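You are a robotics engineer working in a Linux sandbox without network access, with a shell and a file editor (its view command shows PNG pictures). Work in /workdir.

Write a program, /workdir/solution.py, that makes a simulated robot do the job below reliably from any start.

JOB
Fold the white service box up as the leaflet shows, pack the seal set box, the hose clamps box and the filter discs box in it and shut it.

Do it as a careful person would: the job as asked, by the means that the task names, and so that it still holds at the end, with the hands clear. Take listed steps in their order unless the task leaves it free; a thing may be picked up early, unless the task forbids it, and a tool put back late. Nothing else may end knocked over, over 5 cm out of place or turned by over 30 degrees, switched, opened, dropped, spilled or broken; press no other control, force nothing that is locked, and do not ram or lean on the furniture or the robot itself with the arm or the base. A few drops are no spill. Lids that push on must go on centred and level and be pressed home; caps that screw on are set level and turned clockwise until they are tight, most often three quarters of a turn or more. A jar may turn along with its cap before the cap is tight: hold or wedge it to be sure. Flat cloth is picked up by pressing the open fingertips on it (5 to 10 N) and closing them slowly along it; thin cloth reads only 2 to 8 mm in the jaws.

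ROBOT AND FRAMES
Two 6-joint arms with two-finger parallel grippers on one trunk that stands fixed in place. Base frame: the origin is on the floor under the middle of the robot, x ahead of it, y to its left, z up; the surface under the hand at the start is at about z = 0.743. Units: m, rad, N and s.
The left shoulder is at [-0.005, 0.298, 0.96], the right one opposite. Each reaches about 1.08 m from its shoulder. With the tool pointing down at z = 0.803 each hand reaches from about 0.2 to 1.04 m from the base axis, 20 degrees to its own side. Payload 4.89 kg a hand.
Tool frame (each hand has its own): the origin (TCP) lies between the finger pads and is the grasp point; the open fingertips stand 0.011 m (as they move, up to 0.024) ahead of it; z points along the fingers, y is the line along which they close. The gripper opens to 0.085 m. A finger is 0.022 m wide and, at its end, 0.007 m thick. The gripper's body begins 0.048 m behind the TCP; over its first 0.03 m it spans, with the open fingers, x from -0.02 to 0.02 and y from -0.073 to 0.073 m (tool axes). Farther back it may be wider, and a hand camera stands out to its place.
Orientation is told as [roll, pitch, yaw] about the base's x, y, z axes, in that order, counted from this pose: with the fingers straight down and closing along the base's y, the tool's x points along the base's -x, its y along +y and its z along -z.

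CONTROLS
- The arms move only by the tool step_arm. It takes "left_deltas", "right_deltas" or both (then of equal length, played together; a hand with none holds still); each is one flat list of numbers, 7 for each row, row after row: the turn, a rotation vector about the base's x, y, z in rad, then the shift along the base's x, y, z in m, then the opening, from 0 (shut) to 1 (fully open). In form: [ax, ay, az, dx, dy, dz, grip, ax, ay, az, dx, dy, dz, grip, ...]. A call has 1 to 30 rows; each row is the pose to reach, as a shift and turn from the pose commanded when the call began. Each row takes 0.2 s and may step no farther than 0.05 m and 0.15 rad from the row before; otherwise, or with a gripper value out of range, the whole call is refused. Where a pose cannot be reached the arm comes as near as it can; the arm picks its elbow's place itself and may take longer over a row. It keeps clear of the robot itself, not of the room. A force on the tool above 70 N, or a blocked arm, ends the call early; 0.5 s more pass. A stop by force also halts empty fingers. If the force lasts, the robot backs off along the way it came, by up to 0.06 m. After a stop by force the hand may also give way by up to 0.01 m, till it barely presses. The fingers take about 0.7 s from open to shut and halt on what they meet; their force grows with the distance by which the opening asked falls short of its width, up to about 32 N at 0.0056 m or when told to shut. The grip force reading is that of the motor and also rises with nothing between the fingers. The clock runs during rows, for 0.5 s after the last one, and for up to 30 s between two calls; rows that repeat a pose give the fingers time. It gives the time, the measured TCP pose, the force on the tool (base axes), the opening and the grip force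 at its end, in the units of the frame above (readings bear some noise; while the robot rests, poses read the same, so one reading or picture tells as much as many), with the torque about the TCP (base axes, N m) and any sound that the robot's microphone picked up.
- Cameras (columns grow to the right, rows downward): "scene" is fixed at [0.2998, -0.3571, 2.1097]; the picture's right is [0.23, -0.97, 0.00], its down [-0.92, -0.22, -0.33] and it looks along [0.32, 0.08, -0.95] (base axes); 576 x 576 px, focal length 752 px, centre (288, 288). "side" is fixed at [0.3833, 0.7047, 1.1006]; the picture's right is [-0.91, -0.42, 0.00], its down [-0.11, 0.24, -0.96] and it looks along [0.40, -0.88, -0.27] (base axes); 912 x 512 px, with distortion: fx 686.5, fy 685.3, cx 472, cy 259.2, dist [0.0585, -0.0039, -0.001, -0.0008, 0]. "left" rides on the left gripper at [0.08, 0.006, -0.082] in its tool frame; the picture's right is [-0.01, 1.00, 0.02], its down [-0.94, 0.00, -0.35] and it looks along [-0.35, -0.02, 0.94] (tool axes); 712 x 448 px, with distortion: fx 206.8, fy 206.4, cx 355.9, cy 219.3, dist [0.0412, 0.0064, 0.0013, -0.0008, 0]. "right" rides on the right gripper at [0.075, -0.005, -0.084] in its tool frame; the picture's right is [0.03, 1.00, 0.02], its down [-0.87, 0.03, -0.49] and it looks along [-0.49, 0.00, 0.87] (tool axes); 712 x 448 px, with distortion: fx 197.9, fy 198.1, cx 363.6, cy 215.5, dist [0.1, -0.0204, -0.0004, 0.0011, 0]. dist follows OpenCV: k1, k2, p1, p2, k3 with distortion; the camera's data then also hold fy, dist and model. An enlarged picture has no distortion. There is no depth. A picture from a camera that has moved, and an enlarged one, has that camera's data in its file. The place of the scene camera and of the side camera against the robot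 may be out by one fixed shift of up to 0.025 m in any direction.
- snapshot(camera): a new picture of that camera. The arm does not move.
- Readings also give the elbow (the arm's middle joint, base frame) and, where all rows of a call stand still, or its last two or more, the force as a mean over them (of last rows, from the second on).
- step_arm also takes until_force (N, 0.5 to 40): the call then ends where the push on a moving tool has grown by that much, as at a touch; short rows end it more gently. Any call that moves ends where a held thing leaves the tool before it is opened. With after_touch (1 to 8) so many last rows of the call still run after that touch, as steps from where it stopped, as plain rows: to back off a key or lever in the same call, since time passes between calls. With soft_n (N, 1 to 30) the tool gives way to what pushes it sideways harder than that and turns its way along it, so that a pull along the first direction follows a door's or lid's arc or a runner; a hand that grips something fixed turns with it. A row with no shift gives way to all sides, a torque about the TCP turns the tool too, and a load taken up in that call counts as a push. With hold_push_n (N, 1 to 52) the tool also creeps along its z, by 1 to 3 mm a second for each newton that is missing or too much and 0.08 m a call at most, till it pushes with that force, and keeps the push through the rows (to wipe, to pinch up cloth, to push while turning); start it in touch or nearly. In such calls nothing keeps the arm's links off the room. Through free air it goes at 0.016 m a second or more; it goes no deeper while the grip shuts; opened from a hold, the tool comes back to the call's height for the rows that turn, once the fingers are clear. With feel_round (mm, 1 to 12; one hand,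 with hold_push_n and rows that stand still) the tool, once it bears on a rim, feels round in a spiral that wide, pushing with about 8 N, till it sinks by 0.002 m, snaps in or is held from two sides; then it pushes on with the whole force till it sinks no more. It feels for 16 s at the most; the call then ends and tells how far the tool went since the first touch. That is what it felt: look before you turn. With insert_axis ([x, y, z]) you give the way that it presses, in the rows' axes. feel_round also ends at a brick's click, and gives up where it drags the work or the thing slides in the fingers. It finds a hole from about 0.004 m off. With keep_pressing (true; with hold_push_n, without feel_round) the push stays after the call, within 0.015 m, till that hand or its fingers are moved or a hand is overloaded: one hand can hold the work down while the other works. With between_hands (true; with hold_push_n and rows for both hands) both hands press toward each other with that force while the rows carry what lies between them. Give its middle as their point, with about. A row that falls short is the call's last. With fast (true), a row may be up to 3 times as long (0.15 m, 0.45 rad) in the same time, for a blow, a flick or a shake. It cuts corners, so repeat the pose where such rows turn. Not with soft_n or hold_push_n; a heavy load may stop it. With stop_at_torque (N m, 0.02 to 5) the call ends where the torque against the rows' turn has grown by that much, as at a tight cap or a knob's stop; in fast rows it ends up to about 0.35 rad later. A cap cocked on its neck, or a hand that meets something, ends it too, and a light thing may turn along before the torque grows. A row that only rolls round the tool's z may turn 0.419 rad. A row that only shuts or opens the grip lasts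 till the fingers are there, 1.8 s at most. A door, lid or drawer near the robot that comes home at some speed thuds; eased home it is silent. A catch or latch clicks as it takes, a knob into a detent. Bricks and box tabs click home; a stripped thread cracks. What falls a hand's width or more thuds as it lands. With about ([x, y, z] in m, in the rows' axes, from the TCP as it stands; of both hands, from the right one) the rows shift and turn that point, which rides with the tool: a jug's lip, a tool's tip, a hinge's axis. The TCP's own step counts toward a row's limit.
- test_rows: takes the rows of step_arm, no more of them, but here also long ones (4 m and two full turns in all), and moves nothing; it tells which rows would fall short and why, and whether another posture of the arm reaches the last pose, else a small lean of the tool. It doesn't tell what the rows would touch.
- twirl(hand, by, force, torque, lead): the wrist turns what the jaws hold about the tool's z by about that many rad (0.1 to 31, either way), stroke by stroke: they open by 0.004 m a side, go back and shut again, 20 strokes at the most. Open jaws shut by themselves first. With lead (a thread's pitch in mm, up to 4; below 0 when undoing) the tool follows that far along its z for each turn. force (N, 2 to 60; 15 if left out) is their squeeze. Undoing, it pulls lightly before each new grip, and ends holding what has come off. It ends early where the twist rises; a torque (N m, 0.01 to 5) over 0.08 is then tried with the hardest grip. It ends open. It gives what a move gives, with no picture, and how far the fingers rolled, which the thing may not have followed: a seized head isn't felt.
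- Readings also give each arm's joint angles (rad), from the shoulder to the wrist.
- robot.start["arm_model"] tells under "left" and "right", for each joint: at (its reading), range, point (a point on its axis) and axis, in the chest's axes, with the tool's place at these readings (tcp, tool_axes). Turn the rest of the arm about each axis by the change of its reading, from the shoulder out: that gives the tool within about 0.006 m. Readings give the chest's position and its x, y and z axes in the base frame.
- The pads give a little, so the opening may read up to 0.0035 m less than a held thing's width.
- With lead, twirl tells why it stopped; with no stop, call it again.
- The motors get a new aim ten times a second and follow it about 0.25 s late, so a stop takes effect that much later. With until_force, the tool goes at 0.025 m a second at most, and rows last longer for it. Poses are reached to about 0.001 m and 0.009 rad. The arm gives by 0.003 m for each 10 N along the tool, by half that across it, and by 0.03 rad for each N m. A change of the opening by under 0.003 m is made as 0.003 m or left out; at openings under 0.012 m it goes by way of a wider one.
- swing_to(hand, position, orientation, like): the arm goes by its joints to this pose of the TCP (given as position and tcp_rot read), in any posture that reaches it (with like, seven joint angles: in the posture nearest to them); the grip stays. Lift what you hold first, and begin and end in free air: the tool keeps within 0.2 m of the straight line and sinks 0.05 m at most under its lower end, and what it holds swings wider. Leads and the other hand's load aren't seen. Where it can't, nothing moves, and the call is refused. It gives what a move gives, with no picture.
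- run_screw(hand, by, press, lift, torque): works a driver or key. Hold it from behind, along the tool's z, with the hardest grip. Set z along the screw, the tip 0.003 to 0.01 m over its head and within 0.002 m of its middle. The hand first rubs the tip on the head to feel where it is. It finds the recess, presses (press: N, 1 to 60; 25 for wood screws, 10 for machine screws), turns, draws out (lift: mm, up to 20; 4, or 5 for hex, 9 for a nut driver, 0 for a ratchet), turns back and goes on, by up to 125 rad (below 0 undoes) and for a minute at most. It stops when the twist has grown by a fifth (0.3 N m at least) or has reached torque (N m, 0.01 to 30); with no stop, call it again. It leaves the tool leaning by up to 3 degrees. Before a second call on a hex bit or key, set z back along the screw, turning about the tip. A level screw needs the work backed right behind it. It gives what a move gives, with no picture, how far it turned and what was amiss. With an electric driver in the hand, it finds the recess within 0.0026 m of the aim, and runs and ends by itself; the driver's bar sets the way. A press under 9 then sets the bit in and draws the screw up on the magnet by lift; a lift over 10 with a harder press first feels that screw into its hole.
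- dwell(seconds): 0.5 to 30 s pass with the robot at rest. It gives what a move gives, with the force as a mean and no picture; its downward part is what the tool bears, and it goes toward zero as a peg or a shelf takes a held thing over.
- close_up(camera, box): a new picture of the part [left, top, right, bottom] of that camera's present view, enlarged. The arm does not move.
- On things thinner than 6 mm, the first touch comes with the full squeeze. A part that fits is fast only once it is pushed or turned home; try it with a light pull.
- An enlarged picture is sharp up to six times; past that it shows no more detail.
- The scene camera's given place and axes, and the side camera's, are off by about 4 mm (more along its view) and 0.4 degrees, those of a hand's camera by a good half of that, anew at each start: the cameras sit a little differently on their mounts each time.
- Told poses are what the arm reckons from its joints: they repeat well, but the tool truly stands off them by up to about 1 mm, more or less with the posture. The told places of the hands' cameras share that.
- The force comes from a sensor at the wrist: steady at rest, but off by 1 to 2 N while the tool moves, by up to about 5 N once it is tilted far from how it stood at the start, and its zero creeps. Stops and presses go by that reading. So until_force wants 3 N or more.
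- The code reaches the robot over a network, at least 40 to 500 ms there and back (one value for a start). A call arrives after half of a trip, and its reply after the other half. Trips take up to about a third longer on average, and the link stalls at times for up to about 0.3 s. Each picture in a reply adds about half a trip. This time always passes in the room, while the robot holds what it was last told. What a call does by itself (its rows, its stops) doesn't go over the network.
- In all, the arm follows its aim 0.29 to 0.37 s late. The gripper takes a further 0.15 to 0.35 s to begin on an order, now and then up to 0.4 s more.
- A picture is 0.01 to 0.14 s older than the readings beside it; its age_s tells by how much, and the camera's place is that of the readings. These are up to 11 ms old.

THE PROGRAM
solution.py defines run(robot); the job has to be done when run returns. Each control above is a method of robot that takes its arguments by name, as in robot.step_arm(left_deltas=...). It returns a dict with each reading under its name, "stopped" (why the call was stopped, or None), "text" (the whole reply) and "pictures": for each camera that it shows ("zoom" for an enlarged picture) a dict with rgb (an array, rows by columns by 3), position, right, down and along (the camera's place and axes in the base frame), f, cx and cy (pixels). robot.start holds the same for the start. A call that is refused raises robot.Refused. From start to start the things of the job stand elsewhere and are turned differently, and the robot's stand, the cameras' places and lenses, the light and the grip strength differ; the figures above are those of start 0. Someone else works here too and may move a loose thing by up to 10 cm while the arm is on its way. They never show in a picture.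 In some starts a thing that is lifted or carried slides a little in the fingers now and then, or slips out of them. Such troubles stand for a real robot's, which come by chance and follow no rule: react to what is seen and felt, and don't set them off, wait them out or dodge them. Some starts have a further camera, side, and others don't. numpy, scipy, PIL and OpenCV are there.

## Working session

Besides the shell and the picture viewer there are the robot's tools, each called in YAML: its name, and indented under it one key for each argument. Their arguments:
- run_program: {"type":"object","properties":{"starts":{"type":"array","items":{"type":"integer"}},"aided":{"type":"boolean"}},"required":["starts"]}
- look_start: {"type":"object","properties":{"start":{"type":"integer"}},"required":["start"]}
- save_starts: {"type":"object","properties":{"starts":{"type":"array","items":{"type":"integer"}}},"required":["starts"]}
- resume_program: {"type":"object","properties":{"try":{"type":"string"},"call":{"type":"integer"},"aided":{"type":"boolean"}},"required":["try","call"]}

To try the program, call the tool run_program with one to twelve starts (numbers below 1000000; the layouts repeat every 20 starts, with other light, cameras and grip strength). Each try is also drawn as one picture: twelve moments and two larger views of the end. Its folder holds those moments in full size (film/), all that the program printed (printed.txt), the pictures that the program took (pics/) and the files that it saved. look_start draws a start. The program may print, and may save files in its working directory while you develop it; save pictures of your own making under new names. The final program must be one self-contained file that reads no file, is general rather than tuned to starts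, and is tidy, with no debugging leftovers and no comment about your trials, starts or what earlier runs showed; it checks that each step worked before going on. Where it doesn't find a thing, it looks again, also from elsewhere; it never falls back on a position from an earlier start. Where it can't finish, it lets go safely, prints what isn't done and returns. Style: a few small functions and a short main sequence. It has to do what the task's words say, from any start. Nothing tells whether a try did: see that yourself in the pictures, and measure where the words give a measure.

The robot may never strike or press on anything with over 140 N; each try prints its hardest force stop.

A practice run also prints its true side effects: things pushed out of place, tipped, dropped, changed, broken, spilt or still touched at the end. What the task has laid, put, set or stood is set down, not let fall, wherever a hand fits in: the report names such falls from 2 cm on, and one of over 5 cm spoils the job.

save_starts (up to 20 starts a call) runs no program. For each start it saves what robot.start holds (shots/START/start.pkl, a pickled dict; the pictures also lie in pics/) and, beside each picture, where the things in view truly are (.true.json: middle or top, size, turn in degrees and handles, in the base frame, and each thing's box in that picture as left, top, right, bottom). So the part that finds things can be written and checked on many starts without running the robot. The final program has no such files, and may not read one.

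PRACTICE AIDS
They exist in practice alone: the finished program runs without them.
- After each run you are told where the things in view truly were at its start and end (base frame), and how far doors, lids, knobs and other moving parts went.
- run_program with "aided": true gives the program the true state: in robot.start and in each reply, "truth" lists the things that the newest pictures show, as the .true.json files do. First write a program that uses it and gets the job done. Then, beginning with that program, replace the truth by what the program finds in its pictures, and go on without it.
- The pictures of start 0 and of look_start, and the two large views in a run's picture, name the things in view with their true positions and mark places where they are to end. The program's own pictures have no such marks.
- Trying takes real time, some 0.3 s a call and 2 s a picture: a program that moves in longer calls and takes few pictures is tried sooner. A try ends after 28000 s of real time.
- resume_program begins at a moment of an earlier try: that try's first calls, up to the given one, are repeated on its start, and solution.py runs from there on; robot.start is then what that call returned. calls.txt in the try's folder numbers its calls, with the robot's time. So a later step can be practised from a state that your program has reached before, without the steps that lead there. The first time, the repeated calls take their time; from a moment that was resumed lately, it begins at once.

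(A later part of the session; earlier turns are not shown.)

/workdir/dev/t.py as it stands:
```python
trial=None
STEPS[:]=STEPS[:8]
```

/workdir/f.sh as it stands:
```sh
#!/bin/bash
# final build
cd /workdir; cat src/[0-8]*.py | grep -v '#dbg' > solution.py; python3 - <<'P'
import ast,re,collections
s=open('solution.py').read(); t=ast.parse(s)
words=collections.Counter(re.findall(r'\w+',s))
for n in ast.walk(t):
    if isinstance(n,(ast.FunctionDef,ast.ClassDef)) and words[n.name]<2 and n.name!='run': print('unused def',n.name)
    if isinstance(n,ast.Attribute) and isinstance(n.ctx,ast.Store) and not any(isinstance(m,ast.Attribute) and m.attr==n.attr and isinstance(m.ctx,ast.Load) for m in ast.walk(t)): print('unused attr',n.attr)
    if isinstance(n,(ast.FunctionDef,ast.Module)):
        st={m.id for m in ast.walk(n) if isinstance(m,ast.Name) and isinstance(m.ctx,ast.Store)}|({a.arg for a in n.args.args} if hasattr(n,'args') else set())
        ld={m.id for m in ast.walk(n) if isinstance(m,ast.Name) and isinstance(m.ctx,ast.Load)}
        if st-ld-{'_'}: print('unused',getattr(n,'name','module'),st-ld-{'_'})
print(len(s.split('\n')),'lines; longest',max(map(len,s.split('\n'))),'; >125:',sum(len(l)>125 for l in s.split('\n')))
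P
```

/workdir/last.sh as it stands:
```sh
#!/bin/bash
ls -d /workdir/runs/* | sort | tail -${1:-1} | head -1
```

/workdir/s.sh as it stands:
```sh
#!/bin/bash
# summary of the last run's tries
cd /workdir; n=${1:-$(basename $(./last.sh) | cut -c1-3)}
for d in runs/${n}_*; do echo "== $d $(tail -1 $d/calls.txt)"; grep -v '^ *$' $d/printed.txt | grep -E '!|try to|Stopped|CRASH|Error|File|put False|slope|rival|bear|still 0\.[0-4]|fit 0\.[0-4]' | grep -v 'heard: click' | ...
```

```bash
cd /workdir; for d in runs/095_*; do echo == $d; grep -v '^ *$' $d/printed.txt | grep -B3 -A20 '\] level' | sed 's/B=.*//' | cut -c1-160; done; cat src/50_pack.py src/60_shut.py
```

```text
== runs/095_start35
[147] top t=475 FL [-1.8  2.   5.4] FR [-0.9  1.1 28.5] fw=90 wt=81 iw=10
[151] look fit 0.76 moved [0.3 0.3] err [0.2 0.1] -0.1 front 50/50 top 45/46 inner 4/2
[153] look fit 0.78 moved [-0.1 -0.4] err [ 0.1 -0.3] -0.1
[155] level t=501 FL [ 1.5 -1.5  1.5] FR [-0.2  1.8 28.4] wt=80 iw=7
[156] 250 t=507 FL [-0.   2.4  2.6] FR [-0.4  1.8 28.4] sL=90 sR=90 efL=91 efR=91 wt=97 iw=61
[157] 10 t=514 FL [-0.5  3.  -6.4] FR [-0.3 -0.  28.7] efL=90 efR=90 wt=69 iw=108 
[158] shut 9.4 t=516 FL [-1.6  1.  -7.4] FR [-0.5  0.2 28.8] wt=71 iw=109
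[159] eased t=518 FL [-1.   6.1 -1.5] FR [-0.  -0.2 28.5] wt=76 iw=104 
   ! 160 heard: click, click
[161] open t=522 FL [-0.5  1.   0.2] FR [-0.  -0.3 28.6] wt=81 iw=98
[165] pressed t=532 FL [-3.2 -0.3 31.9] FR [ 1.4 -1.1 27.5] wt=91 iw=88
[167] look fit 0.79 moved [-0.1  0.1] err [0.2 0.6] -0.2 front 88/90 top 95/91 inner 91/88
The box is folded, packed and shut.
[172] END t=548 FL [-0.4 -0.9 -0.8] FR [ 0.9 -0.  -0. ] 


# Where each small box is set down in the tray, where the hand's camera is then, and toward which wall it is pushed.
SPOTS = {'seal set box': ([-24, 2, 3], -Y, -X * 76), 'hose clamps box': ([27, 3, 3], -X, Y * 59),
         'filter discs box': ([25, -25, 3], -Y, None)}
WALL_CLEAR = 100


class Grip:
    """A way for the right hand to take a small box by two of its sides."""

    def __init__(self, carton, quarter, skew, lean, offset):
        self.lean = lean
        self.skew = skew  #dbg
        self.crosswise = quarter % 2 == 0 or carton.size[0] < 1.25 * carton.size[1]
        self.width = carton.size[1 - quarter % 2]
        self.span = (self.width + 30 * abs(sin(skew))) / cos(skew)
        frame = Box(carton.foot, 0)
        camera = turn(Z, carton.heading + 90 * quarter + skew) @ X
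        tip = turn(Z, -skew) @ camera * offset + camera * 8 * sin(lean) + Z * (3.5 + HALF_FINGER * sin(lean))
        self.pose = frame.pose(tip, leaning(-camera, lean), camera, self.width).jaws(min(self.span + 14, FULL_GAP))
        self.direct = self.crosswise and not (lean or skew or offset)
        self.cost = (20 * (not self.direct) + lean / 5 + abs(skew) / 2 + abs(offset) / 2
                     + 4 * max(0, self.span + 10 - FULL_GAP))

    def risk(self, rig, others):
        """Grows as the hand and its arm come near to the wall, the robot, the stands and the other small boxes."""
        pose, half = self.pose, self.pose.gap / 2
        middles, radii = hand_spheres(pose, True)
        fingers = pose.tip + [(x, side * y, -z) for x in (-11, 0, 11) for side in (1, -1) for y in (half, half + 13)
                              for z in (0, 20)] @ pose.axes.T
        lacks = [10 * (2 - rig.room(pose.shifted(Z * z))) for z in (0, 40)]
        lacks += [10 * (10 - min(spare_reach('right', pose))), 10 * (abs(roll('right', pose)) + 15 - MOST_ROLL)]
        lacks += [np.max(radii - 15 - rig.table.free(middles))]
        lacks += [5 * (5 - thing.distance(fingers).min()) for thing in others]
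        return np.clip(lacks, 0, None).sum()


def best_grip(rig, carton, others):
    choices = product(range(4), (0, 12, -12, 24, -24), (0, 15, 25, 35, 45, 54), (0, 12, -12))
    grips = [Grip(carton, *choice) for choice in choices]
    best, least = None, np.inf
    for grip in sorted(grips, key=lambda grip: grip.cost):
        if grip.cost < least and grip.cost + grip.risk(rig, others) < least:
            best, least = grip, grip.cost + grip.risk(rig, others)
    best.total = least  #dbg
    return best


def holding(rig):
    return rig.reading['right_gripper_force'] > 0.9 and rig.measured('right').gap > 30


def hover_over(rig, box, name):
    """Brings the open hand over a small box; tells the grip for it and where all of them lie, once it sees it there."""
    cartons = find_cartons(rig, box, name)
    for _ in range(4):
        expected = cartons.pop(name)
        grip = best_grip(rig, expected, cartons.values())
        travel(rig, rig.table, 'right', attainable(rig, 'right', grip.pose.opened(FULL_GAP).shifted(Z * 70)), 0)
        seen = cartons_on_table(rig, box, look(rig, 'right'), [name])
        rep_carton(rig, name, expected, seen, grip)  #dbg
        cartons = {**cartons, **seen} if seen else find_cartons(rig, box, name)
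        if seen and np.linalg.norm(seen[name].foot - expected.foot) < 10:
            return cartons.pop(name), list(cartons.values())
    raise Failed(f'the {name} does not stay in sight')


def close_gently(rig, grip):
    """Narrows the jaws by fractions of a millimetre, each time from a wider opening: a coarser step would crush."""
    gap, touches = min(grip.span + 3.5, FULL_GAP - 3.2), 0
    while gap > grip.width - 8:
        rig.move('right', grip.pose.jaws(gap + 5), grip.pose.jaws(gap))
        squeeze = rig.reading['right_gripper_force']
        if squeeze > 0.4: print('%.2f:%.1f' % (gap, squeeze), end=' ')  #dbg
        if squeeze > max(2.8 - 0.06 * touches, 2.15):
            return True
        touches += squeeze > 1.2
        gap -= 0.3 if squeeze < 0.5 and not rig.reading['stopped'] else 0.1 if squeeze < 1 and not touches else 0.05
    return False


def pick_up(rig, grip):
    """Lowers the fingers around a small box, takes it and lifts; tells whether they hold it."""
    above = grip.pose.shifted(Z * 28)
    travel(rig, rig.table, 'right', above, 50)
    if not rig.move('right', grip.pose, step=4, until_force=5) and close_gently(rig, grip):
        print('   grip', round(grip.width, 1), round(rig.told['right'].gap, 1), rig.reading['right_width'], rig.reading['right_gripper_force'])  #dbg
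        below = rig.told['right']
        rig.move('right', below.shifted(Z * 15), step=5)
        if holding(rig):
            return True
        rig.move('right', below, step=4, until_force=4)
    rig.move('right', rig.told['right'].jaws(grip.pose.gap))
    rig.move('right', above, step=10)
    return False


def carry(rig, frame, goal, height):
    """Brings what the hand holds over a pose."""
    travel(rig, frame, 'right', goal.opened(rig.told['right'].gap).shifted(Z * min(height, WALL_CLEAR)), height, 25)


def put_down(rig, goal):
    """Lowers what the hand holds till it stands, and lets go; tells whether it got down to the goal."""
    over = rig.told['right']
    goal = goal.opened(over.gap)
    if not rig.move('right', goal.shifted(Z * 12), step=5, until_force=5):
        rig.move('right', goal.shifted(-Z * 2), step=2, until_force=4)
    short = rig.told['right'].tip[2] - goal.tip[2]
    arrived = holding(rig) and short < 10
    print('   put', arrived, round(short, 1), rig.force('right'), rig.reading['right_gripper_force'])  #dbg
    if short < 28:
        loosen(rig, 'right')
    rig.move('right', over.jaws(rig.told['right'].gap), step=15)
    return arrived


def move_clear(rig, box, carton, others, grip):
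    """Sets a held small box down where the hand can take it from straight above."""
    table, tray = rig.table, Carton(box.world(Y * 130), box.heading, (200, 430))
    pose = lambda place, lean: table.pose([*place, table.local(grip.pose.tip)[2]], leaning(Y, lean), -Y)

    def room(place):
        point = table.world([*place, 0])
        rooms = [rig.room(table.pose([*place, 70])), table.free(point[None])[0] - 70, place[0] - 70,
                 *[min(spare_reach('right', pose(place, lean))) - 10 for lean in (0, grip.lean)],
                 tray.distance(point) - 70, *[thing.distance(point) - 55 for thing in others]]
        return min(*rooms, 30) - np.linalg.norm(point - carton.foot) / 20

    goal = pose(max(product(range(80, 340, 20), range(-880, -600, 20)), key=room), grip.lean)
    carry(rig, table, goal, 28)
    put_down(rig, goal)


def push_aside(rig, box, spot, wall, width):
    """Pushes the small box at a spot in the tray till its far side is where the wall's vector ends."""
    way = unit(wall)
    at = lambda depth, z: box.pose(spot + way * (depth - spot @ way - HALF_FINGER) + Z * z, Z, -np.abs(way), 20)
    start, end = spot @ way - width / 2 - 7, np.linalg.norm(wall) - width
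    travel(rig, box, 'right', at(start, 28), WALL_CLEAR)
    if not rig.move('right', at(start, 5), step=4, until_force=5):
        rig.move('right', at(end, 5), at(end, 5), at(end - 5, 5), step=5)
    rig.move('right', rig.told['right'].shifted(Z * WALL_CLEAR))


def in_tray(rig, box, name):
    view = inspect(rig, box, 'right', 40 * box.side_of('left')[1])
    floor = level_grid(box, np.arange(-84, 85, 3), np.arange(-63, 67, 3), 3 + CARTON_HEIGHT)
    return patch_of_colour(view, name, floor) is not None


def stow(rig, box, name):
    """Sets the held small box down in the tray and makes room for the next one."""
    spot, camera, wall = SPOTS[name]
    goal, width = box.pose(spot + Z * 3.5, Z, camera), rig.measured('right').gap
    carry(rig, box, goal, WALL_CLEAR if box.lid_hand == 'left' else 240)
    if still_there(rig, box) and holding(rig) and put_down(rig, goal) and wall is not None:
        push_aside(rig, box, np.array(spot), wall, width)


def pack(rig, box, name):
    stand_by(rig, box, 'left')
    for _ in range(4):
        if in_tray(rig, box, name):
            return True
        carton, others = hover_over(rig, box, name)
        grip = best_grip(rig, carton, others)
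        try:
            if pick_up(rig, grip) and grip.direct:
                stow(rig, box, name)
        finally:
            if holding(rig):
                move_clear(rig, box, carton, others, grip)
    return False


SPRUNG_OPEN = {'back': 48, 'lid': 40, 'flap': 65}


def on_rim(box, lean, depth=0):
    """The pose with the shut fingertips on the front wall's outer edge."""
    return box.pose([0, -78, 68.2 - depth], leaning(-Y, lean), -Y)


def behind(box, point, lean=45):
    """The pose with the shut fingers' forward edge at a point of the lid's outside."""
    return box.pose(point + leaning(Y, 90 + lean) * HALF_FINGER, leaning(Y, lean), Y)


def on_hinge(box, slope, radius, depth=0):
    """The pose with the shut fingertips flat on the lid when it stands open by this slope."""
    return box.pose(LID.point(180 - slope, radius) - Z * depth, leaning(Y, min(slope, 45)), Y)


def on_flap(box, slope, fold, radius=42):
    """The pose with the shut fingers' edge on the flap's outside."""
    flap = Crease(LID.point(180 - slope, LID.length, 0), -Y, FLAP.length)
    point = flap.point(slope - fold, radius, -1.5)
    return box.pose(point + leaning(-Y, 115) * HALF_FINGER, leaning(-Y, 25), -Y)


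def swing_lid(rig, box):
    """Swings the lid over the tray, which the other hand holds, and pins it at its hinge."""
    hand, holder = box.lid_hand, box.front_hand
    bear_on(rig, box, holder, on_rim(box, 10), 20)
    if not still_there(rig, box):
        raise Failed('the box has moved')
    travel(rig, box, hand, behind(box, BACK.point(12, 235), 30), 230)
    rig.move(hand, *[behind(box, BACK.point(a, np.interp(a, [40, 55, 80], [190, 145, 100])))
                     for a in np.linspace(14, 91, 26)])
    rep(rig, 'up', box)  #dbg
    box.folds.update(SPRUNG_OPEN)
    rig.move(holder, *[on_rim(box, *values) for values in np.linspace([10, 6], [42, 3], 10)])
    rig.move(hand, *[behind(box, LID.point(a, 38)) for a in np.linspace(92, 135, 12)])
    rep(rig, '135', box)  #dbg
    rig.move(hand, *[on_hinge(box, *values) for values in np.linspace([45, 27], [30, 15], 10)],
             on_hinge(box, 30, 11, 3), on_hinge(box, 30, 11, 8), step=2)
    rep(rig, 'pinned', box)  #dbg


def tuck_flap(rig, box):
    hand, holder = box.front_hand, box.lid_hand
    away = lambda *by: rig.told[hand].shifted(box.axes @ by)
    rig.move(hand, away(0, -12, 8), box.pose([0, -133, 80], leaning(-Y, 35), -Y),
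             on_flap(box, 30, 30, 85), on_flap(box, 30, 30), step=15)
    rig.move(hand, *[on_flap(box, 30, fold, np.interp(fold, [55, 110], [48, 40])) for fold in np.linspace(34, 110, 19)])
    rep(rig, 'tuck', box)  #dbg
    slopes = np.linspace(29, 12, 18)
    rig.follow({holder: [on_hinge(box, slope, 11, 8) for slope in slopes],
                hand: [on_flap(box, slope, np.interp(slope, [12, 20], [100, 110]), np.interp(slope, [12, 22], [17, 40]))
                       for slope in slopes]})
    rep(rig, 'in', box)  #dbg
    rig.move(hand, away(0, -15, 5), away(0, -15, 50), step=12)


def press_lid(rig, box):
    hand, holder = box.front_hand, box.lid_hand
    over = lambda z: box.pose([0, -50, z], leaning(-Y, 15), -Y)
    travel(rig, box, hand, over(135), 135)
    rig.move(hand, over(105), step=12)
    rig.move(hand, over(65), step=3, until_force=20)
    rep(rig, 'down', box)  #dbg
    rig.move(holder, rig.told[holder].shifted(Z * 40), step=8)
    rig.wait(6)
    rig.move(hand, over(135), step=4)


def lid_slope(rig, box):
    """How far the lid stands open: the slope at which its print looks alike from two places; 90 where none does."""
    stand_by(rig, box, box.front_hand)
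    views = [look_at(rig, box, box.lid_hand, Z * 66, leaning(Y, lean), -X, 190) for lean in (0, 25)]

    def likeness(slope):
        face = np.array([LID.point(180 - slope, radius) for radius in range(15, 130, 2)])
        face = box.world(face + np.arange(-72, 73, 2)[:, None, None] * X)
        reds = [view.colours(face)[..., 0] for view in views]
        first, second = [np.nan_to_num(red - ndimage.gaussian_filter(red, 4, radius=6)).ravel() for red in reds]
        return first @ second / np.sqrt((first @ first) * (second @ second) + 1e-9)

    slope = max(np.arange(-6, 50, 0.5), key=likeness)
    print('   slope', slope, likeness(slope))  #dbg
    return slope if likeness(slope) > 0.5 else 90


def shut(rig, box):
    if box.folds['lid'] < 70:
        for hand in HANDS:
            stand_by(rig, box, hand)
        if box.folds['lid'] < 20:
            inspect(rig, box, box.lid_hand, 60)
            stand_by(rig, box, box.lid_hand)
        else:
            inspect(rig, box, box.front_hand, -20, SPRUNG_OPEN)
        swing_lid(rig, box)
        tuck_flap(rig, box)
    else:
        stand_by(rig, box, box.lid_hand)
    press_lid(rig, box)
    slope = lid_slope(rig, box)
    box.folds['lid'] = max(90 - slope, SPRUNG_OPEN['lid'])
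    return slope < 2.5
```

```bash
cd /workdir; ./s.sh 095; grep -v '^ *$' runs/095_start35/printed.txt | grep -B4 -A5 'try to' | sed 's/B=.*//' | cut -c1-170; ./f.sh; cp solution.py keep/final_096.py; rm -rf keep/src_096; cp -r src keep/src_096; echo "trial=None" > dev/t.py
```

```text
== runs/095_start35 172 548.0 s snapshot
The try to fold an ear in did not work.
[108] look fit 0.93 moved [ 0.1 -0. ] err [-0.7 -0.1] -0.0 side1 89/88 ear11 92/93
[110] look fit 0.88 moved [ 0. -0.] err [-0.7 -0.1] 0.0
[112] end 1 t=358 FL [-0.4  0.4 31.5] FR [ 1.7  1.6 -0.5] sL=88 sR=79 ebL=93 ebR=160
[118] look fit 0.86 moved [ 0.4 -0.2] err [-0.2 -0.1] -0.1 side-1 93/89 ear-11 -1/94
The try to fold an ear in did not work.
[120] look fit 0.88 moved [-0.3  0.2] err [-0.5  0.1] -0.1
[122] end 1 t=392 FL [ 0.1  0.4 31.1] FR [1.4 1.2 0.6] sR=83 ebR=161
[128] look fit 0.89 moved [ 0.  -0.3] err [-0.5 -0.2] -0.1 side-1 93/89 ear-11 95/96
[135] look fit 0.92 moved [0. 0.] err [0.3 0.2] -0.1
   push -2.8 1.5 [-0.7 -8.5  5.9]
1370 lines; longest 122 ; >125: 0
```

run_program:
  starts: [110,111,112,113,114,115,116,117,118,119,120,121]

```text
start 110: the program ran to its end; ended at 1168 s after 472 calls; force stops 0; side effects: none; picture: runs/096_start110/film.png
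truly, at the start (base frame, m): white service box middle [0.613, -0.114, 0.74], turned -22.0 degrees; seal set box middle [0.791, -0.306, 0.747], turned -178.0 degrees; white service box inside top [0.614, -0.113, 0.741], turned -22.0 degrees; hose clamps box middle [0.858, -0.426, 0.747], turned -174.0 degrees; filter discs box middle [0.665, -0.498, 0.747], turned 36.0 degrees; white service box left side middle [0.499, -0.067, 0.74], turned to -0.0 degrees (shut 90.0, open 0.0); white service box left back ear middle [0.538, 0.028, 0.74], turned to 0.0 degrees (shut 90.0, open 0.0); white service box left front ear middle [0.46, -0.162, 0.74], turned to -0.0 degrees (shut 90.0, open 0.0); white service box back wall middle [0.655, -0.013, 0.74], turned to -0.0 degrees (shut 90.0, open 0.0); white service box left lid wing middle [0.593, 0.129, 0.74], turned to 0.0 degrees (shut 90.0, open 0.0); white service box front wall middle [0.572, -0.215, 0.74], turned to -0.0 degrees (shut 90.0, open 0.0); white service box inner wall middle [0.544, -0.281, 0.74], turned to -0.0 degrees (shut 90.0, open 0.0); white service box wall top middle [0.558, -0.248, 0.74], turned to -0.0 degrees (shut 90.0, open 0.0); white service box lid middle [0.695, 0.083, 0.74], turned to -0.0 degrees (shut 90.0, open 0.0); white service box right side middle [0.728, -0.162, 0.74], turned to -0.0 degrees (shut 90.0, open 0.0); white service box right back ear middle [0.767, -0.067, 0.74], turned to 0.0 degrees (shut 90.0, open 0.0)
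truly, at the end (base frame, m): white service box middle [0.597, 0.091, 0.74], turned 0.0 degrees; seal set box middle [0.548, 0.093, 0.75], turned -89.0 degrees; white service box inside top [0.597, 0.093, 0.741], turned 0.0 degrees; hose clamps box middle [0.626, 0.128, 0.75], turned -180.0 degrees; filter discs box middle [0.621, 0.067, 0.75], turned 180.0 degrees; white service box lid middle [0.597, 0.098, 0.802], turned to 93.7 degrees (shut 90.0, open 0.0); white service box back wall middle [0.597, 0.169, 0.773], turned to 88.3 degrees (shut 90.0, open 0.0); white service box left back ear middle [0.535, 0.164, 0.772], turned to 91.5 degrees (shut 90.0, open 0.0); white service box right back ear middle [0.659, 0.164, 0.773], turned to 91.4 degrees (shut 90.0, open 0.0); white service box left lid wing middle [0.512, 0.095, 0.778], turned to 94.6 degrees (shut 90.0, open 0.0); white service box right lid wing middle [0.682, 0.096, 0.778], turned to 95.7 degrees (shut 90.0, open 0.0); white service box wall top middle [0.597, 0.018, 0.805], turned to 92.1 degrees (shut 90.0, open 0.0); white service box left side middle [0.506, 0.091, 0.773], turned to 90.1 degrees (shut 90.0, open 0.0); white service box right side middle [0.689, 0.092, 0.773], turned to 89.8 degrees (shut 90.0, open 0.0); white service box lid flap middle [0.597, 0.026, 0.772], turned to 86.2 degrees (shut 90.0, open 0.0); white service box inner wall middle [0.597, 0.022, 0.773], turned to 87.3 degrees (shut 90.0, open 0.0)
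truly, parts that move: white service box left side turns from 90 (shut) to 0 (open) degrees: -0 at the start, -0 to 150.6 on the way, 90.1 at the end; white service box left back ear turns from 90 (shut) to 0 (open) degrees: 0 at the start, -42.3 to 160.8 on the way, 91.5 at the end; white service box left front ear turns from 90 (shut) to 0 (open) degrees: -0 at the start, -42.4 to 160.4 on the way, 89.6 at the end; white service box back wall turns from 90 (shut) to 0 (open) degrees: -0 at the start, -0 to 90.4 on the way, 88.3 at the end; white service box left lid wing turns from 90 (shut) to 0 (open) degrees: 0 at the start, 0 to 161.2 on the way, 94.6 at the end; white service box front wall turns from 90 (shut) to 0 (open) degrees: -0 at the start, -0 to 90.5 on the way, 89.6 at the end; white service box inner wall turns from 90 (shut) to 0 (open) degrees: -0 at the start, -0 to 99.5 on the way, 87.3 at the end; white service box wall top turns from 90 (shut) to 0 (open) degrees: -0 at the start, -0 to 97.8 on the way, 92.1 at the end
The box is folded, packed and shut.

start 111: the program ran to its end; ended at 1123 s after 437 calls; force stops 0; side effects: none; picture: runs/096_start111/film.png
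truly, at the start (base frame, m): white service box middle [0.691, 0.121, 0.745], turned -8.0 degrees; seal set box middle [0.711, -0.23, 0.753], turned -87.0 degrees; white service box inside top [0.691, 0.123, 0.746], turned -8.0 degrees; hose clamps box middle [0.804, -0.129, 0.753], turned -159.0 degrees; filter discs box middle [0.864, -0.046, 0.752], turned 101.0 degrees; white service box left back ear middle [0.583, 0.241, 0.745], turned to 0.0 degrees (shut 90.0, open 0.0); white service box left lid wing middle [0.612, 0.352, 0.745], turned to 0.0 degrees (shut 90.0, open 0.0); white service box back wall middle [0.706, 0.229, 0.745], turned to -0.0 degrees (shut 90.0, open 0.0); white service box left side middle [0.568, 0.139, 0.745], turned to -0.0 degrees (shut 90.0, open 0.0); white service box lid middle [0.721, 0.332, 0.745], turned to -0.0 degrees (shut 90.0, open 0.0); white service box lid flap middle [0.736, 0.431, 0.745], turned to -0.0 degrees (shut 90.0, open 0.0); white service box left front ear middle [0.553, 0.038, 0.745], turned to -0.0 degrees (shut 90.0, open 0.0); white service box right lid wing middle [0.832, 0.32, 0.745], turned to 0.0 degrees (shut 90.0, open 0.0); white service box right back ear middle [0.828, 0.205, 0.745], turned to 0.0 degrees (shut 90.0, open 0.0); white service box inner wall middle [0.664, -0.057, 0.745], turned to -0.0 degrees (shut 90.0, open 0.0); white service box front wall middle [0.675, 0.013, 0.745], turned to -0.0 degrees (shut 90.0, open 0.0)
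truly, at the end (base frame, m): white service box middle [0.573, 0.127, 0.745], turned 11.0 degrees; seal set box middle [0.525, 0.12, 0.756], turned 101.0 degrees; white service box inside top [0.573, 0.129, 0.746], turned 11.0 degrees; hose clamps box middle [0.592, 0.165, 0.756], turned -170.0 degrees; filter discs box middle [0.601, 0.106, 0.755], turned -79.0 degrees; white service box lid middle [0.572, 0.134, 0.807], turned to 93.8 degrees (shut 90.0, open 0.0); white service box back wall middle [0.558, 0.203, 0.777], turned to 88.3 degrees (shut 90.0, open 0.0); white service box left back ear middle [0.498, 0.187, 0.777], turned to 91.1 degrees (shut 90.0, open 0.0); white service box right back ear middle [0.62, 0.21, 0.777], turned to 91.2 degrees (shut 90.0, open 0.0); white service box wall top middle [0.587, 0.055, 0.81], turned to 90.4 degrees (shut 90.0, open 0.0); white service box left lid wing middle [0.488, 0.115, 0.782], turned to 94.1 degrees (shut 90.0, open 0.0); white service box right lid wing middle [0.656, 0.147, 0.782], turned to 94.9 degrees (shut 90.0, open 0.0); white service box left side middle [0.483, 0.11, 0.777], turned to 90.0 degrees (shut 90.0, open 0.0); white service box right side middle [0.663, 0.144, 0.777], turned to 90.0 degrees (shut 90.0, open 0.0); white service box front wall middle [0.588, 0.052, 0.777], turned to 89.6 degrees (shut 90.0, open 0.0); white service box lid flap middle [0.585, 0.063, 0.777], turned to 86.1 degrees (shut 90.0, open 0.0)
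truly, parts that move: white service box left back ear turns from 90 (shut) to 0 (open) degrees: 0 at the start, -44.1 to 159.5 on the way, 91.1 at the end; white service box left lid wing turns from 90 (shut) to 0 (open) degrees: 0 at the start, 0 to 160.3 on the way, 94.1 at the end; white service box back wall turns from 90 (shut) to 0 (open) degrees: -0 at the start, -0 to 90.5 on the way, 88.3 at the end; white service box left side turns from 90 (shut) to 0 (open) degrees: -0 at the start, -0 to 151 on the way, 90 at the end; white service box lid turns from 90 (shut) to 0 (open) degrees: -0 at the start, -0 to 93.8 on the way, 93.8 at the end; white service box lid flap turns from 90 (shut) to 0 (open) degrees: -0 at the start, -0 to 112.8 on the way, 86.1 at the end; white service box left front ear turns from 90 (shut) to 0 (open) degrees: -0 at the start, -44.2 to 158.9 on the way, 89.6 at the end; white service box right lid wing turns from 90 (shut) to 0 (open) degrees: 0 at the start, 0 to 161.7 on the way, 94.9 at the end
The box is folded, packed and shut.

start 112: the program ran to its end; ended at 1192 s after 497 calls; force stops 0; side effects: none; picture: runs/096_start112/film.png
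truly, at the start (base frame, m): white service box middle [0.664, -0.08, 0.745], turned -16.0 degrees; seal set box middle [0.45, -0.34, 0.753], turned 116.0 degrees; white service box inside top [0.665, -0.079, 0.747], turned -16.0 degrees; hose clamps box middle [0.65, -0.386, 0.753], turned -88.0 degrees; filter discs box middle [0.537, -0.382, 0.753], turned -112.0 degrees; white service box left back ear middle [0.572, 0.052, 0.745], turned to 0.0 degrees (shut 90.0, open 0.0); white service box left side middle [0.545, -0.047, 0.745], turned to -0.0 degrees (shut 90.0, open 0.0); white service box back wall middle [0.694, 0.025, 0.745], turned to -0.0 degrees (shut 90.0, open 0.0); white service box left lid wing middle [0.615, 0.158, 0.745], turned to 0.0 degrees (shut 90.0, open 0.0); white service box inner wall middle [0.616, -0.254, 0.745], turned to -0.0 degrees (shut 90.0, open 0.0); white service box left front ear middle [0.517, -0.146, 0.745], turned to -0.0 degrees (shut 90.0, open 0.0); white service box lid middle [0.721, 0.125, 0.745], turned to -0.0 degrees (shut 90.0, open 0.0); white service box wall top middle [0.625, -0.22, 0.745], turned to -0.0 degrees (shut 90.0, open 0.0); white service box front wall middle [0.635, -0.186, 0.745], turned to -0.0 degrees (shut 90.0, open 0.0); white service box right back ear middle [0.811, -0.015, 0.745], turned to 0.0 degrees (shut 90.0, open 0.0); white service box right side middle [0.784, -0.114, 0.745], turned to -0.0 degrees (shut 90.0, open 0.0)
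truly, at the end (base frame, m): white service box middle [0.571, 0.12, 0.745], turned -9.0 degrees; seal set box middle [0.523, 0.13, 0.756], turned -99.0 degrees; white service box inside top [0.571, 0.122, 0.747], turned -9.0 degrees; hose clamps box middle [0.602, 0.149, 0.756], turned -9.0 degrees; filter discs box middle [0.593, 0.092, 0.756], turned 81.0 degrees; white service box lid middle [0.572, 0.127, 0.807], turned to 94.0 degrees (shut 90.0, open 0.0); white service box back wall middle [0.583, 0.196, 0.778], turned to 88.5 degrees (shut 90.0, open 0.0); white service box left back ear middle [0.52, 0.2, 0.778], turned to 93.2 degrees (shut 90.0, open 0.0); white service box right back ear middle [0.643, 0.182, 0.778], turned to 91.5 degrees (shut 90.0, open 0.0); white service box left lid wing middle [0.488, 0.137, 0.783], turned to 94.7 degrees (shut 90.0, open 0.0); white service box right lid wing middle [0.656, 0.111, 0.783], turned to 94.7 degrees (shut 90.0, open 0.0); white service box wall top middle [0.56, 0.047, 0.81], turned to 90.6 degrees (shut 90.0, open 0.0); white service box left side middle [0.48, 0.134, 0.778], turned to 89.8 degrees (shut 90.0, open 0.0); white service box right side middle [0.661, 0.106, 0.778], turned to 89.8 degrees (shut 90.0, open 0.0); white service box lid flap middle [0.561, 0.055, 0.776], turned to 85.9 degrees (shut 90.0, open 0.0); white service box inner wall middle [0.56, 0.051, 0.778], turned to 88.8 degrees (shut 90.0, open 0.0)
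truly, parts that move: white service box left back ear turns from 90 (shut) to 0 (open) degrees: 0 at the start, -44.3 to 162 on the way, 93.2 at the end; white service box left side turns from 90 (shut) to 0 (open) degrees: -0 at the start, -0 to 151.1 on the way, 89.8 at the end; white service box back wall turns from 90 (shut) to 0 (open) degrees: -0 at the start, -0 to 90.4 on the way, 88.5 at the end; white service box left lid wing turns from 90 (shut) to 0 (open) degrees: 0 at the start, 0 to 161.6 on the way, 94.7 at the end; white service box inner wall turns from 90 (shut) to 0 (open) degrees: -0 at the start, -0 to 109.7 on the way, 88.8 at the end; white service box left front ear turns from 90 (shut) to 0 (open) degrees: -0 at the start, -44.3 to 160.4 on the way, 89.6 at the end; white service box lid turns from 90 (shut) to 0 (open) degrees: -0 at the start, -0 to 94 on the way, 94 at the end; white service box wall top turns from 90 (shut) to 0 (open) degrees: -0 at the start, -0 to 96.5 on the way, 90.6 at the end
The box is folded, packed and shut.

start 113: the program ran to its end; ended at 1233 s after 505 calls; force stops 0; side effects: none; picture: runs/096_start113/film.png
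truly, at the start (base frame, m): white service box middle [0.744, 0.125, 0.732], turned -2.0 degrees; seal set box middle [0.673, -0.241, 0.74], turned -151.0 degrees; white service box inside top [0.744, 0.127, 0.733], turned -2.0 degrees; hose clamps box middle [0.9, -0.269, 0.739], turned -39.0 degrees; filter discs box middle [0.767, -0.209, 0.739], turned 76.0 degrees; white service box left side middle [0.62, 0.128, 0.732], turned to -0.0 degrees (shut 90.0, open 0.0); white service box left front ear middle [0.617, 0.026, 0.732], turned to -0.0 degrees (shut 90.0, open 0.0); white service box left back ear middle [0.623, 0.231, 0.732], turned to 0.0 degrees (shut 90.0, open 0.0); white service box front wall middle [0.741, 0.016, 0.732], turned to -0.0 degrees (shut 90.0, open 0.0); white service box back wall middle [0.747, 0.234, 0.732], turned to -0.0 degrees (shut 90.0, open 0.0); white service box wall top middle [0.739, -0.02, 0.732], turned to -0.0 degrees (shut 90.0, open 0.0); white service box left lid wing middle [0.638, 0.345, 0.732], turned to 0.0 degrees (shut 90.0, open 0.0); white service box inner wall middle [0.738, -0.056, 0.732], turned to -0.0 degrees (shut 90.0, open 0.0); white service box lid middle [0.75, 0.338, 0.732], turned to -0.0 degrees (shut 90.0, open 0.0); white service box right side middle [0.868, 0.121, 0.732], turned to -0.0 degrees (shut 90.0, open 0.0); white service box right front ear middle [0.865, 0.019, 0.732], turned to -0.0 degrees (shut 90.0, open 0.0)
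truly, at the end (base frame, m): white service box middle [0.647, 0.096, 0.732], turned 7.0 degrees; seal set box middle [0.6, 0.088, 0.743], turned -82.0 degrees; white service box inside top [0.647, 0.097, 0.733], turned 7.0 degrees; hose clamps box middle [0.672, 0.132, 0.742], turned 8.0 degrees; filter discs box middle [0.676, 0.074, 0.742], turned -82.0 degrees; white service box lid middle [0.647, 0.102, 0.794], turned to 94.1 degrees (shut 90.0, open 0.0); white service box back wall middle [0.638, 0.173, 0.764], turned to 88.2 degrees (shut 90.0, open 0.0); white service box left back ear middle [0.577, 0.161, 0.764], turned to 90.7 degrees (shut 90.0, open 0.0); white service box right back ear middle [0.701, 0.176, 0.764], turned to 89.7 degrees (shut 90.0, open 0.0); white service box left lid wing middle [0.562, 0.09, 0.769], turned to 94.3 degrees (shut 90.0, open 0.0); white service box right lid wing middle [0.732, 0.11, 0.769], turned to 94.1 degrees (shut 90.0, open 0.0); white service box wall top middle [0.656, 0.023, 0.797], turned to 90.9 degrees (shut 90.0, open 0.0); white service box left side middle [0.557, 0.085, 0.764], turned to 90.2 degrees (shut 90.0, open 0.0); white service box right side middle [0.739, 0.106, 0.764], turned to 89.7 degrees (shut 90.0, open 0.0); white service box lid flap middle [0.655, 0.031, 0.763], turned to 85.8 degrees (shut 90.0, open 0.0); white service box inner wall middle [0.656, 0.026, 0.765], turned to 88.5 degrees (shut 90.0, open 0.0)
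truly, parts that move: white service box left side turns from 90 (shut) to 0 (open) degrees: -0 at the start, -0 to 150.9 on the way, 90.2 at the end; white service box left front ear turns from 90 (shut) to 0 (open) degrees: -0 at the start, -43.7 to 160 on the way, 89.6 at the end; white service box left back ear turns from 90 (shut) to 0 (open) degrees: 0 at the start, -43.6 to 159.7 on the way, 90.7 at the end; white service box front wall turns from 90 (shut) to 0 (open) degrees: -0 at the start, -0 to 90.5 on the way, 89.6 at the end; white service box back wall turns from 90 (shut) to 0 (open) degrees: -0 at the start, -0 to 90.4 on the way, 88.2 at the end; white service box wall top turns from 90 (shut) to 0 (open) degrees: -0 at the start, -0 to 98 on the way, 90.9 at the end; white service box left lid wing turns from 90 (shut) to 0 (open) degrees: 0 at the start, 0 to 161 on the way, 94.3 at the end; white service box inner wall turns from 90 (shut) to 0 (open) degrees: -0 at the start, -0 to 109.6 on the way, 88.5 at the end
The box is folded, packed and shut.

start 114: the program ran to its end; ended at 1063 s after 425 calls; force stops 0; side effects: none; picture: runs/096_start114/film.png
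truly, at the start (base frame, m): white service box middle [0.535, -0.126, 0.734], turned -49.0 degrees; seal set box middle [0.464, -0.554, 0.741], turned 135.0 degrees; white service box inside top [0.536, -0.125, 0.736], turned -49.0 degrees; hose clamps box middle [0.586, -0.416, 0.742], turned 122.0 degrees; filter discs box middle [0.407, -0.386, 0.741], turned 147.0 degrees; white service box left side middle [0.453, -0.033, 0.734], turned to -0.0 degrees (shut 90.0, open 0.0); white service box left front ear middle [0.376, -0.1, 0.734], turned to -0.0 degrees (shut 90.0, open 0.0); white service box front wall middle [0.453, -0.198, 0.734], turned to -0.0 degrees (shut 90.0, open 0.0); white service box wall top middle [0.426, -0.222, 0.734], turned to -0.0 degrees (shut 90.0, open 0.0); white service box left back ear middle [0.53, 0.035, 0.734], turned to 0.0 degrees (shut 90.0, open 0.0); white service box back wall middle [0.617, -0.054, 0.734], turned to -0.0 degrees (shut 90.0, open 0.0); white service box inner wall middle [0.399, -0.245, 0.734], turned to -0.0 degrees (shut 90.0, open 0.0); white service box right side middle [0.617, -0.219, 0.734], turned to -0.0 degrees (shut 90.0, open 0.0); white service box right front ear middle [0.539, -0.287, 0.734], turned to -0.0 degrees (shut 90.0, open 0.0); white service box right back ear middle [0.694, -0.152, 0.734], turned to 0.0 degrees (shut 90.0, open 0.0); white service box left lid wing middle [0.624, 0.101, 0.734], turned to 0.0 degrees (shut 90.0, open 0.0)
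truly, at the end (base frame, m): white service box middle [0.516, -0.042, 0.734], turned -17.0 degrees; seal set box middle [0.471, -0.027, 0.744], turned -106.0 degrees; white service box inside top [0.516, -0.041, 0.736], turned -17.0 degrees; hose clamps box middle [0.552, -0.017, 0.745], turned 164.0 degrees; filter discs box middle [0.534, -0.074, 0.744], turned -17.0 degrees; white service box lid middle [0.518, -0.036, 0.796], turned to 94.0 degrees (shut 90.0, open 0.0); white service box back wall middle [0.538, 0.032, 0.767], turned to 88.3 degrees (shut 90.0, open 0.0); white service box left back ear middle [0.477, 0.045, 0.767], turned to 91.3 degrees (shut 90.0, open 0.0); white service box right back ear middle [0.596, 0.009, 0.767], turned to 91.3 degrees (shut 90.0, open 0.0); white service box left lid wing middle [0.436, -0.014, 0.772], turned to 95.1 degrees (shut 90.0, open 0.0); white service box right lid wing middle [0.598, -0.063, 0.772], turned to 94.8 degrees (shut 90.0, open 0.0); white service box wall top middle [0.494, -0.113, 0.799], turned to 92.0 degrees (shut 90.0, open 0.0); white service box left side middle [0.428, -0.016, 0.767], turned to 89.9 degrees (shut 90.0, open 0.0); white service box right side middle [0.603, -0.069, 0.767], turned to 89.9 degrees (shut 90.0, open 0.0); white service box lid flap middle [0.497, -0.105, 0.766], turned to 85.9 degrees (shut 90.0, open 0.0); white service box inner wall middle [0.495, -0.109, 0.767], turned to 87.4 degrees (shut 90.0, open 0.0)
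truly, parts that move: white service box left side turns from 90 (shut) to 0 (open) degrees: -0 at the start, -0 to 150.2 on the way, 89.9 at the end; white service box left front ear turns from 90 (shut) to 0 (open) degrees: -0 at the start, -40.9 to 159.1 on the way, 89.6 at the end; white service box front wall turns from 90 (shut) to 0 (open) degrees: -0 at the start, -0 to 90.4 on the way, 89.6 at the end; white service box wall top turns from 90 (shut) to 0 (open) degrees: -0 at the start, -0 to 96.7 on the way, 92 at the end; white service box left back ear turns from 90 (shut) to 0 (open) degrees: 0 at the start, -40.9 to 159.3 on the way, 91.3 at the end; white service box back wall turns from 90 (shut) to 0 (open) degrees: -0 at the start, -0 to 90.4 on the way, 88.3 at the end; white service box inner wall turns from 90 (shut) to 0 (open) degrees: -0 at the start, -0 to 100.1 on the way, 87.4 at the end; white service box right side turns from 90 (shut) to 0 (open) degrees: -0 at the start, -0 to 149.5 on the way, 89.9 at the end
The box is folded, packed and shut.

start 115: the program ran to its end; ended at 1208 s after 493 calls; force stops 0; side effects: none; picture: runs/096_start115/film.png
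truly, at the start (base frame, m): white service box middle [0.576, 0.096, 0.733], turned 158.0 degrees; seal set box middle [0.482, -0.33, 0.74], turned -141.0 degrees; white service box inside top [0.576, 0.095, 0.734], turned 158.0 degrees; hose clamps box middle [0.524, -0.446, 0.74], turned 78.0 degrees; filter discs box middle [0.652, -0.414, 0.74], turned 48.0 degrees; white service box right side middle [0.461, 0.143, 0.733], turned to -0.0 degrees (shut 90.0, open 0.0); white service box front wall middle [0.618, 0.197, 0.733], turned to -0.0 degrees (shut 90.0, open 0.0); white service box right front ear middle [0.5, 0.238, 0.733], turned to -0.0 degrees (shut 90.0, open 0.0); white service box back wall middle [0.535, -0.005, 0.733], turned to -0.0 degrees (shut 90.0, open 0.0); white service box wall top middle [0.631, 0.231, 0.733], turned to -0.0 degrees (shut 90.0, open 0.0); white service box right back ear middle [0.423, 0.048, 0.733], turned to 0.0 degrees (shut 90.0, open 0.0); white service box left side middle [0.691, 0.049, 0.733], turned to -0.0 degrees (shut 90.0, open 0.0); white service box inner wall middle [0.645, 0.263, 0.733], turned to -0.0 degrees (shut 90.0, open 0.0); white service box left front ear middle [0.73, 0.144, 0.733], turned to -0.0 degrees (shut 90.0, open 0.0); white service box lid flap middle [0.458, -0.193, 0.733], turned to -0.0 degrees (shut 90.0, open 0.0); white service box left back ear middle [0.652, -0.046, 0.733], turned to 0.0 degrees (shut 90.0, open 0.0)
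truly, at the end (base frame, m): white service box middle [0.535, 0.222, 0.733], turned -178.0 degrees; seal set box middle [0.485, 0.215, 0.743], turned 93.0 degrees; white service box inside top [0.536, 0.221, 0.734], turned -178.0 degrees; hose clamps box middle [0.566, 0.189, 0.743], turned -177.0 degrees; filter discs box middle [0.56, 0.25, 0.743], turned 1.0 degrees; white service box lid middle [0.536, 0.216, 0.795], turned to 93.9 degrees (shut 90.0, open 0.0); white service box back wall middle [0.539, 0.145, 0.765], turned to 88.3 degrees (shut 90.0, open 0.0); white service box right back ear middle [0.476, 0.148, 0.765], turned to 91.6 degrees (shut 90.0, open 0.0); white service box left back ear middle [0.6, 0.153, 0.765], turned to 91.5 degrees (shut 90.0, open 0.0); white service box right lid wing middle [0.451, 0.215, 0.77], turned to 94.7 degrees (shut 90.0, open 0.0); white service box left lid wing middle [0.62, 0.222, 0.77], turned to 95.2 degrees (shut 90.0, open 0.0); white service box wall top middle [0.533, 0.296, 0.798], turned to 92.5 degrees (shut 90.0, open 0.0); white service box right side middle [0.444, 0.219, 0.765], turned to 90.0 degrees (shut 90.0, open 0.0); white service box left side middle [0.627, 0.226, 0.765], turned to 89.8 degrees (shut 90.0, open 0.0); white service box lid flap middle [0.533, 0.288, 0.764], turned to 86.1 degrees (shut 90.0, open 0.0); white service box inner wall middle [0.533, 0.292, 0.765], turned to 86.9 degrees (shut 90.0, open 0.0)
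truly, parts that move: white service box right side turns from 90 (shut) to 0 (open) degrees: -0 at the start, -0 to 152.4 on the way, 90 at the end; white service box front wall turns from 90 (shut) to 0 (open) degrees: -0 at the start, -0 to 90.4 on the way, 89.6 at the end; white service box right front ear turns from 90 (shut) to 0 (open) degrees: -0 at the start, -49.3 to 160 on the way, 89.6 at the end; white service box back wall turns from 90 (shut) to 0 (open) degrees: -0 at the start, -0 to 90.5 on the way, 88.3 at the end; white service box wall top turns from 90 (shut) to 0 (open) degrees: -0 at the start, -0 to 97 on the way, 92.5 at the end; white service box right back ear turns from 90 (shut) to 0 (open) degrees: 0 at the start, -49.3 to 160.1 on the way, 91.6 at the end; white service box left side turns from 90 (shut) to 0 (open) degrees: -0 at the start, -0 to 150.6 on the way, 89.8 at the end; white service box inner wall turns from 90 (shut) to 0 (open) degrees: -0 at the start, -0 to 109.1 on the way, 86.9 at the end
The box is folded, packed and shut.

start 116: the program ran to its end; ended at 1327 s after 458 calls; force stops 0; side effects: none; picture: runs/096_start116/film.png
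truly, at the start (base frame, m): white service box middle [0.553, 0.05, 0.75], turned 5.0 degrees; seal set box middle [0.832, -0.101, 0.756], turned 94.0 degrees; white service box inside top [0.553, 0.051, 0.751], turned 5.0 degrees; hose clamps box middle [0.688, -0.184, 0.757], turned 161.0 degrees; filter discs box middle [0.582, -0.233, 0.757], turned 113.0 degrees; white service box right back ear middle [0.667, 0.163, 0.75], turned to 0.0 degrees (shut 90.0, open 0.0); white service box back wall middle [0.543, 0.158, 0.75], turned to -0.0 degrees (shut 90.0, open 0.0); white service box right side middle [0.676, 0.061, 0.75], turned to -0.0 degrees (shut 90.0, open 0.0); white service box right lid wing middle [0.644, 0.276, 0.75], turned to 0.0 degrees (shut 90.0, open 0.0); white service box lid middle [0.533, 0.262, 0.75], turned to -0.0 degrees (shut 90.0, open 0.0); white service box inner wall middle [0.569, -0.13, 0.75], turned to -0.0 degrees (shut 90.0, open 0.0); white service box right front ear middle [0.686, -0.041, 0.75], turned to -0.0 degrees (shut 90.0, open 0.0); white service box wall top middle [0.566, -0.095, 0.75], turned to -0.0 degrees (shut 90.0, open 0.0); white service box left back ear middle [0.42, 0.14, 0.75], turned to 0.0 degrees (shut 90.0, open 0.0); white service box lid flap middle [0.524, 0.361, 0.75], turned to -0.0 degrees (shut 90.0, open 0.0); white service box front wall middle [0.563, -0.059, 0.75], turned to -0.0 degrees (shut 90.0, open 0.0)
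truly, at the end (base frame, m): white service box middle [0.594, 0.124, 0.75], turned 12.0 degrees; seal set box middle [0.545, 0.113, 0.759], turned 103.0 degrees; white service box inside top [0.593, 0.125, 0.751], turned 12.0 degrees; hose clamps box middle [0.614, 0.163, 0.76], turned 12.0 degrees; filter discs box middle [0.624, 0.105, 0.76], turned -78.0 degrees; white service box lid middle [0.592, 0.131, 0.812], turned to 94.1 degrees (shut 90.0, open 0.0); white service box back wall middle [0.578, 0.2, 0.782], turned to 88.2 degrees (shut 90.0, open 0.0); white service box right back ear middle [0.639, 0.208, 0.782], turned to 89.5 degrees (shut 90.0, open 0.0); white service box left back ear middle [0.518, 0.183, 0.782], turned to 89.5 degrees (shut 90.0, open 0.0); white service box left lid wing middle [0.509, 0.111, 0.787], turned to 94.6 degrees (shut 90.0, open 0.0); white service box right lid wing middle [0.676, 0.146, 0.787], turned to 94.7 degrees (shut 90.0, open 0.0); white service box wall top middle [0.609, 0.052, 0.815], turned to 91.7 degrees (shut 90.0, open 0.0); white service box left side middle [0.504, 0.105, 0.782], turned to 90.3 degrees (shut 90.0, open 0.0); white service box right side middle [0.683, 0.142, 0.782], turned to 90.2 degrees (shut 90.0, open 0.0); white service box lid flap middle [0.607, 0.06, 0.781], turned to 85.8 degrees (shut 90.0, open 0.0); white service box front wall middle [0.609, 0.049, 0.782], turned to 89.6 degrees (shut 90.0, open 0.0)
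truly, parts that move: white service box right back ear turns from 90 (shut) to 0 (open) degrees: 0 at the start, -33.4 to 160.6 on the way, 89.5 at the end; white service box back wall turns from 90 (shut) to 0 (open) degrees: -0 at the start, -0 to 90.5 on the way, 88.2 at the end; white service box right side turns from 90 (shut) to 0 (open) degrees: -0 at the start, -0 to 148.5 on the way, 90.2 at the end; white service box right lid wing turns from 90 (shut) to 0 (open) degrees: 0 at the start, 0 to 162.9 on the way, 94.7 at the end; white service box lid turns from 90 (shut) to 0 (open) degrees: -0 at the start, -0 to 94.1 on the way, 94.1 at the end; white service box inner wall turns from 90 (shut) to 0 (open) degrees: -0 at the start, -0 to 99.8 on the way, 87.7 at the end; white service box right front ear turns from 90 (shut) to 0 (open) degrees: -0 at the start, -33.4 to 158.7 on the way, 89.6 at the end; white service box wall top turns from 90 (shut) to 0 (open) degrees: -0 at the start, -0 to 97.5 on the way, 91.7 at the end
The box is folded, packed and shut.

start 117: the program ran to its end; ended at 1143 s after 470 calls; force stops 0; side effects: none; picture: runs/096_start117/film.png
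truly, at the start (base frame, m): white service box middle [0.657, -0.004, 0.734], turned 32.0 degrees; seal set box middle [0.879, -0.248, 0.742], turned -95.0 degrees; white service box inside top [0.656, -0.003, 0.735], turned 32.0 degrees; hose clamps box middle [0.59, -0.242, 0.742], turned -106.0 degrees; filter discs box middle [0.809, -0.328, 0.741], turned -71.0 degrees; white service box back wall middle [0.599, 0.089, 0.734], turned to -0.0 degrees (shut 90.0, open 0.0); white service box lid middle [0.545, 0.178, 0.734], turned to -0.0 degrees (shut 90.0, open 0.0); white service box left lid wing middle [0.448, 0.122, 0.734], turned to 0.0 degrees (shut 90.0, open 0.0); white service box left back ear middle [0.497, 0.019, 0.734], turned to 0.0 degrees (shut 90.0, open 0.0); white service box right lid wing middle [0.638, 0.239, 0.734], turned to 0.0 degrees (shut 90.0, open 0.0); white service box lid flap middle [0.493, 0.262, 0.734], turned to -0.0 degrees (shut 90.0, open 0.0); white service box right back ear middle [0.709, 0.148, 0.734], turned to 0.0 degrees (shut 90.0, open 0.0); white service box left side middle [0.551, -0.069, 0.734], turned to -0.0 degrees (shut 90.0, open 0.0); white service box left front ear middle [0.605, -0.156, 0.734], turned to -0.0 degrees (shut 90.0, open 0.0); white service box right side middle [0.762, 0.061, 0.734], turned to -0.0 degrees (shut 90.0, open 0.0); white service box front wall middle [0.714, -0.097, 0.734], turned to -0.0 degrees (shut 90.0, open 0.0)
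truly, at the end (base frame, m): white service box middle [0.618, 0.08, 0.734], turned 8.0 degrees; seal set box middle [0.568, 0.076, 0.745], turned 99.0 degrees; white service box inside top [0.618, 0.082, 0.735], turned 8.0 degrees; hose clamps box middle [0.641, 0.118, 0.745], turned 8.0 degrees; filter discs box middle [0.647, 0.06, 0.744], turned 98.0 degrees; white service box lid middle [0.617, 0.087, 0.797], turned to 93.5 degrees (shut 90.0, open 0.0); white service box back wall middle [0.607, 0.157, 0.767], turned to 88.2 degrees (shut 90.0, open 0.0); white service box right back ear middle [0.67, 0.162, 0.767], turned to 89.5 degrees (shut 90.0, open 0.0); white service box left back ear middle [0.546, 0.145, 0.767], turned to 89.5 degrees (shut 90.0, open 0.0); white service box right lid wing middle [0.702, 0.096, 0.772], turned to 94.3 degrees (shut 90.0, open 0.0); white service box left lid wing middle [0.533, 0.073, 0.772], turned to 94.3 degrees (shut 90.0, open 0.0); white service box wall top middle [0.628, 0.008, 0.799], turned to 89.4 degrees (shut 90.0, open 0.0); white service box right side middle [0.709, 0.093, 0.767], turned to 89.6 degrees (shut 90.0, open 0.0); white service box left side middle [0.527, 0.068, 0.767], turned to 89.6 degrees (shut 90.0, open 0.0); white service box lid flap middle [0.627, 0.016, 0.767], turned to 86.5 degrees (shut 90.0, open 0.0); white service box inner wall middle [0.628, 0.011, 0.767], turned to 89.9 degrees (shut 90.0, open 0.0)
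truly, parts that move: white service box back wall turns from 90 (shut) to 0 (open) degrees: -0 at the start, -0 to 90.4 on the way, 88.2 at the end; white service box lid turns from 90 (shut) to 0 (open) degrees: -0 at the start, -0.5 to 93.5 on the way, 93.5 at the end; white service box left lid wing turns from 90 (shut) to 0 (open) degrees: 0 at the start, 0 to 160.8 on the way, 94.3 at the end; white service box left back ear turns from 90 (shut) to 0 (open) degrees: 0 at the start, -41.9 to 159.2 on the way, 89.5 at the end; white service box right lid wing turns from 90 (shut) to 0 (open) degrees: 0 at the start, 0 to 160.8 on the way, 94.3 at the end; white service box lid flap turns from 90 (shut) to 0 (open) degrees: -0 at the start, -0 to 113.3 on the way, 86.5 at the end; white service box right back ear turns from 90 (shut) to 0 (open) degrees: 0 at the start, -29.6 to 159.6 on the way, 89.5 at the end; white service box left side turns from 90 (shut) to 0 (open) degrees: -0 at the start, -0 to 150.4 on the way, 89.6 at the end
The box is folded, packed and shut.

start 118: the program ran to its end; ended at 1283 s after 467 calls; force stops 0; side effects: none; picture: runs/096_start118/film.png
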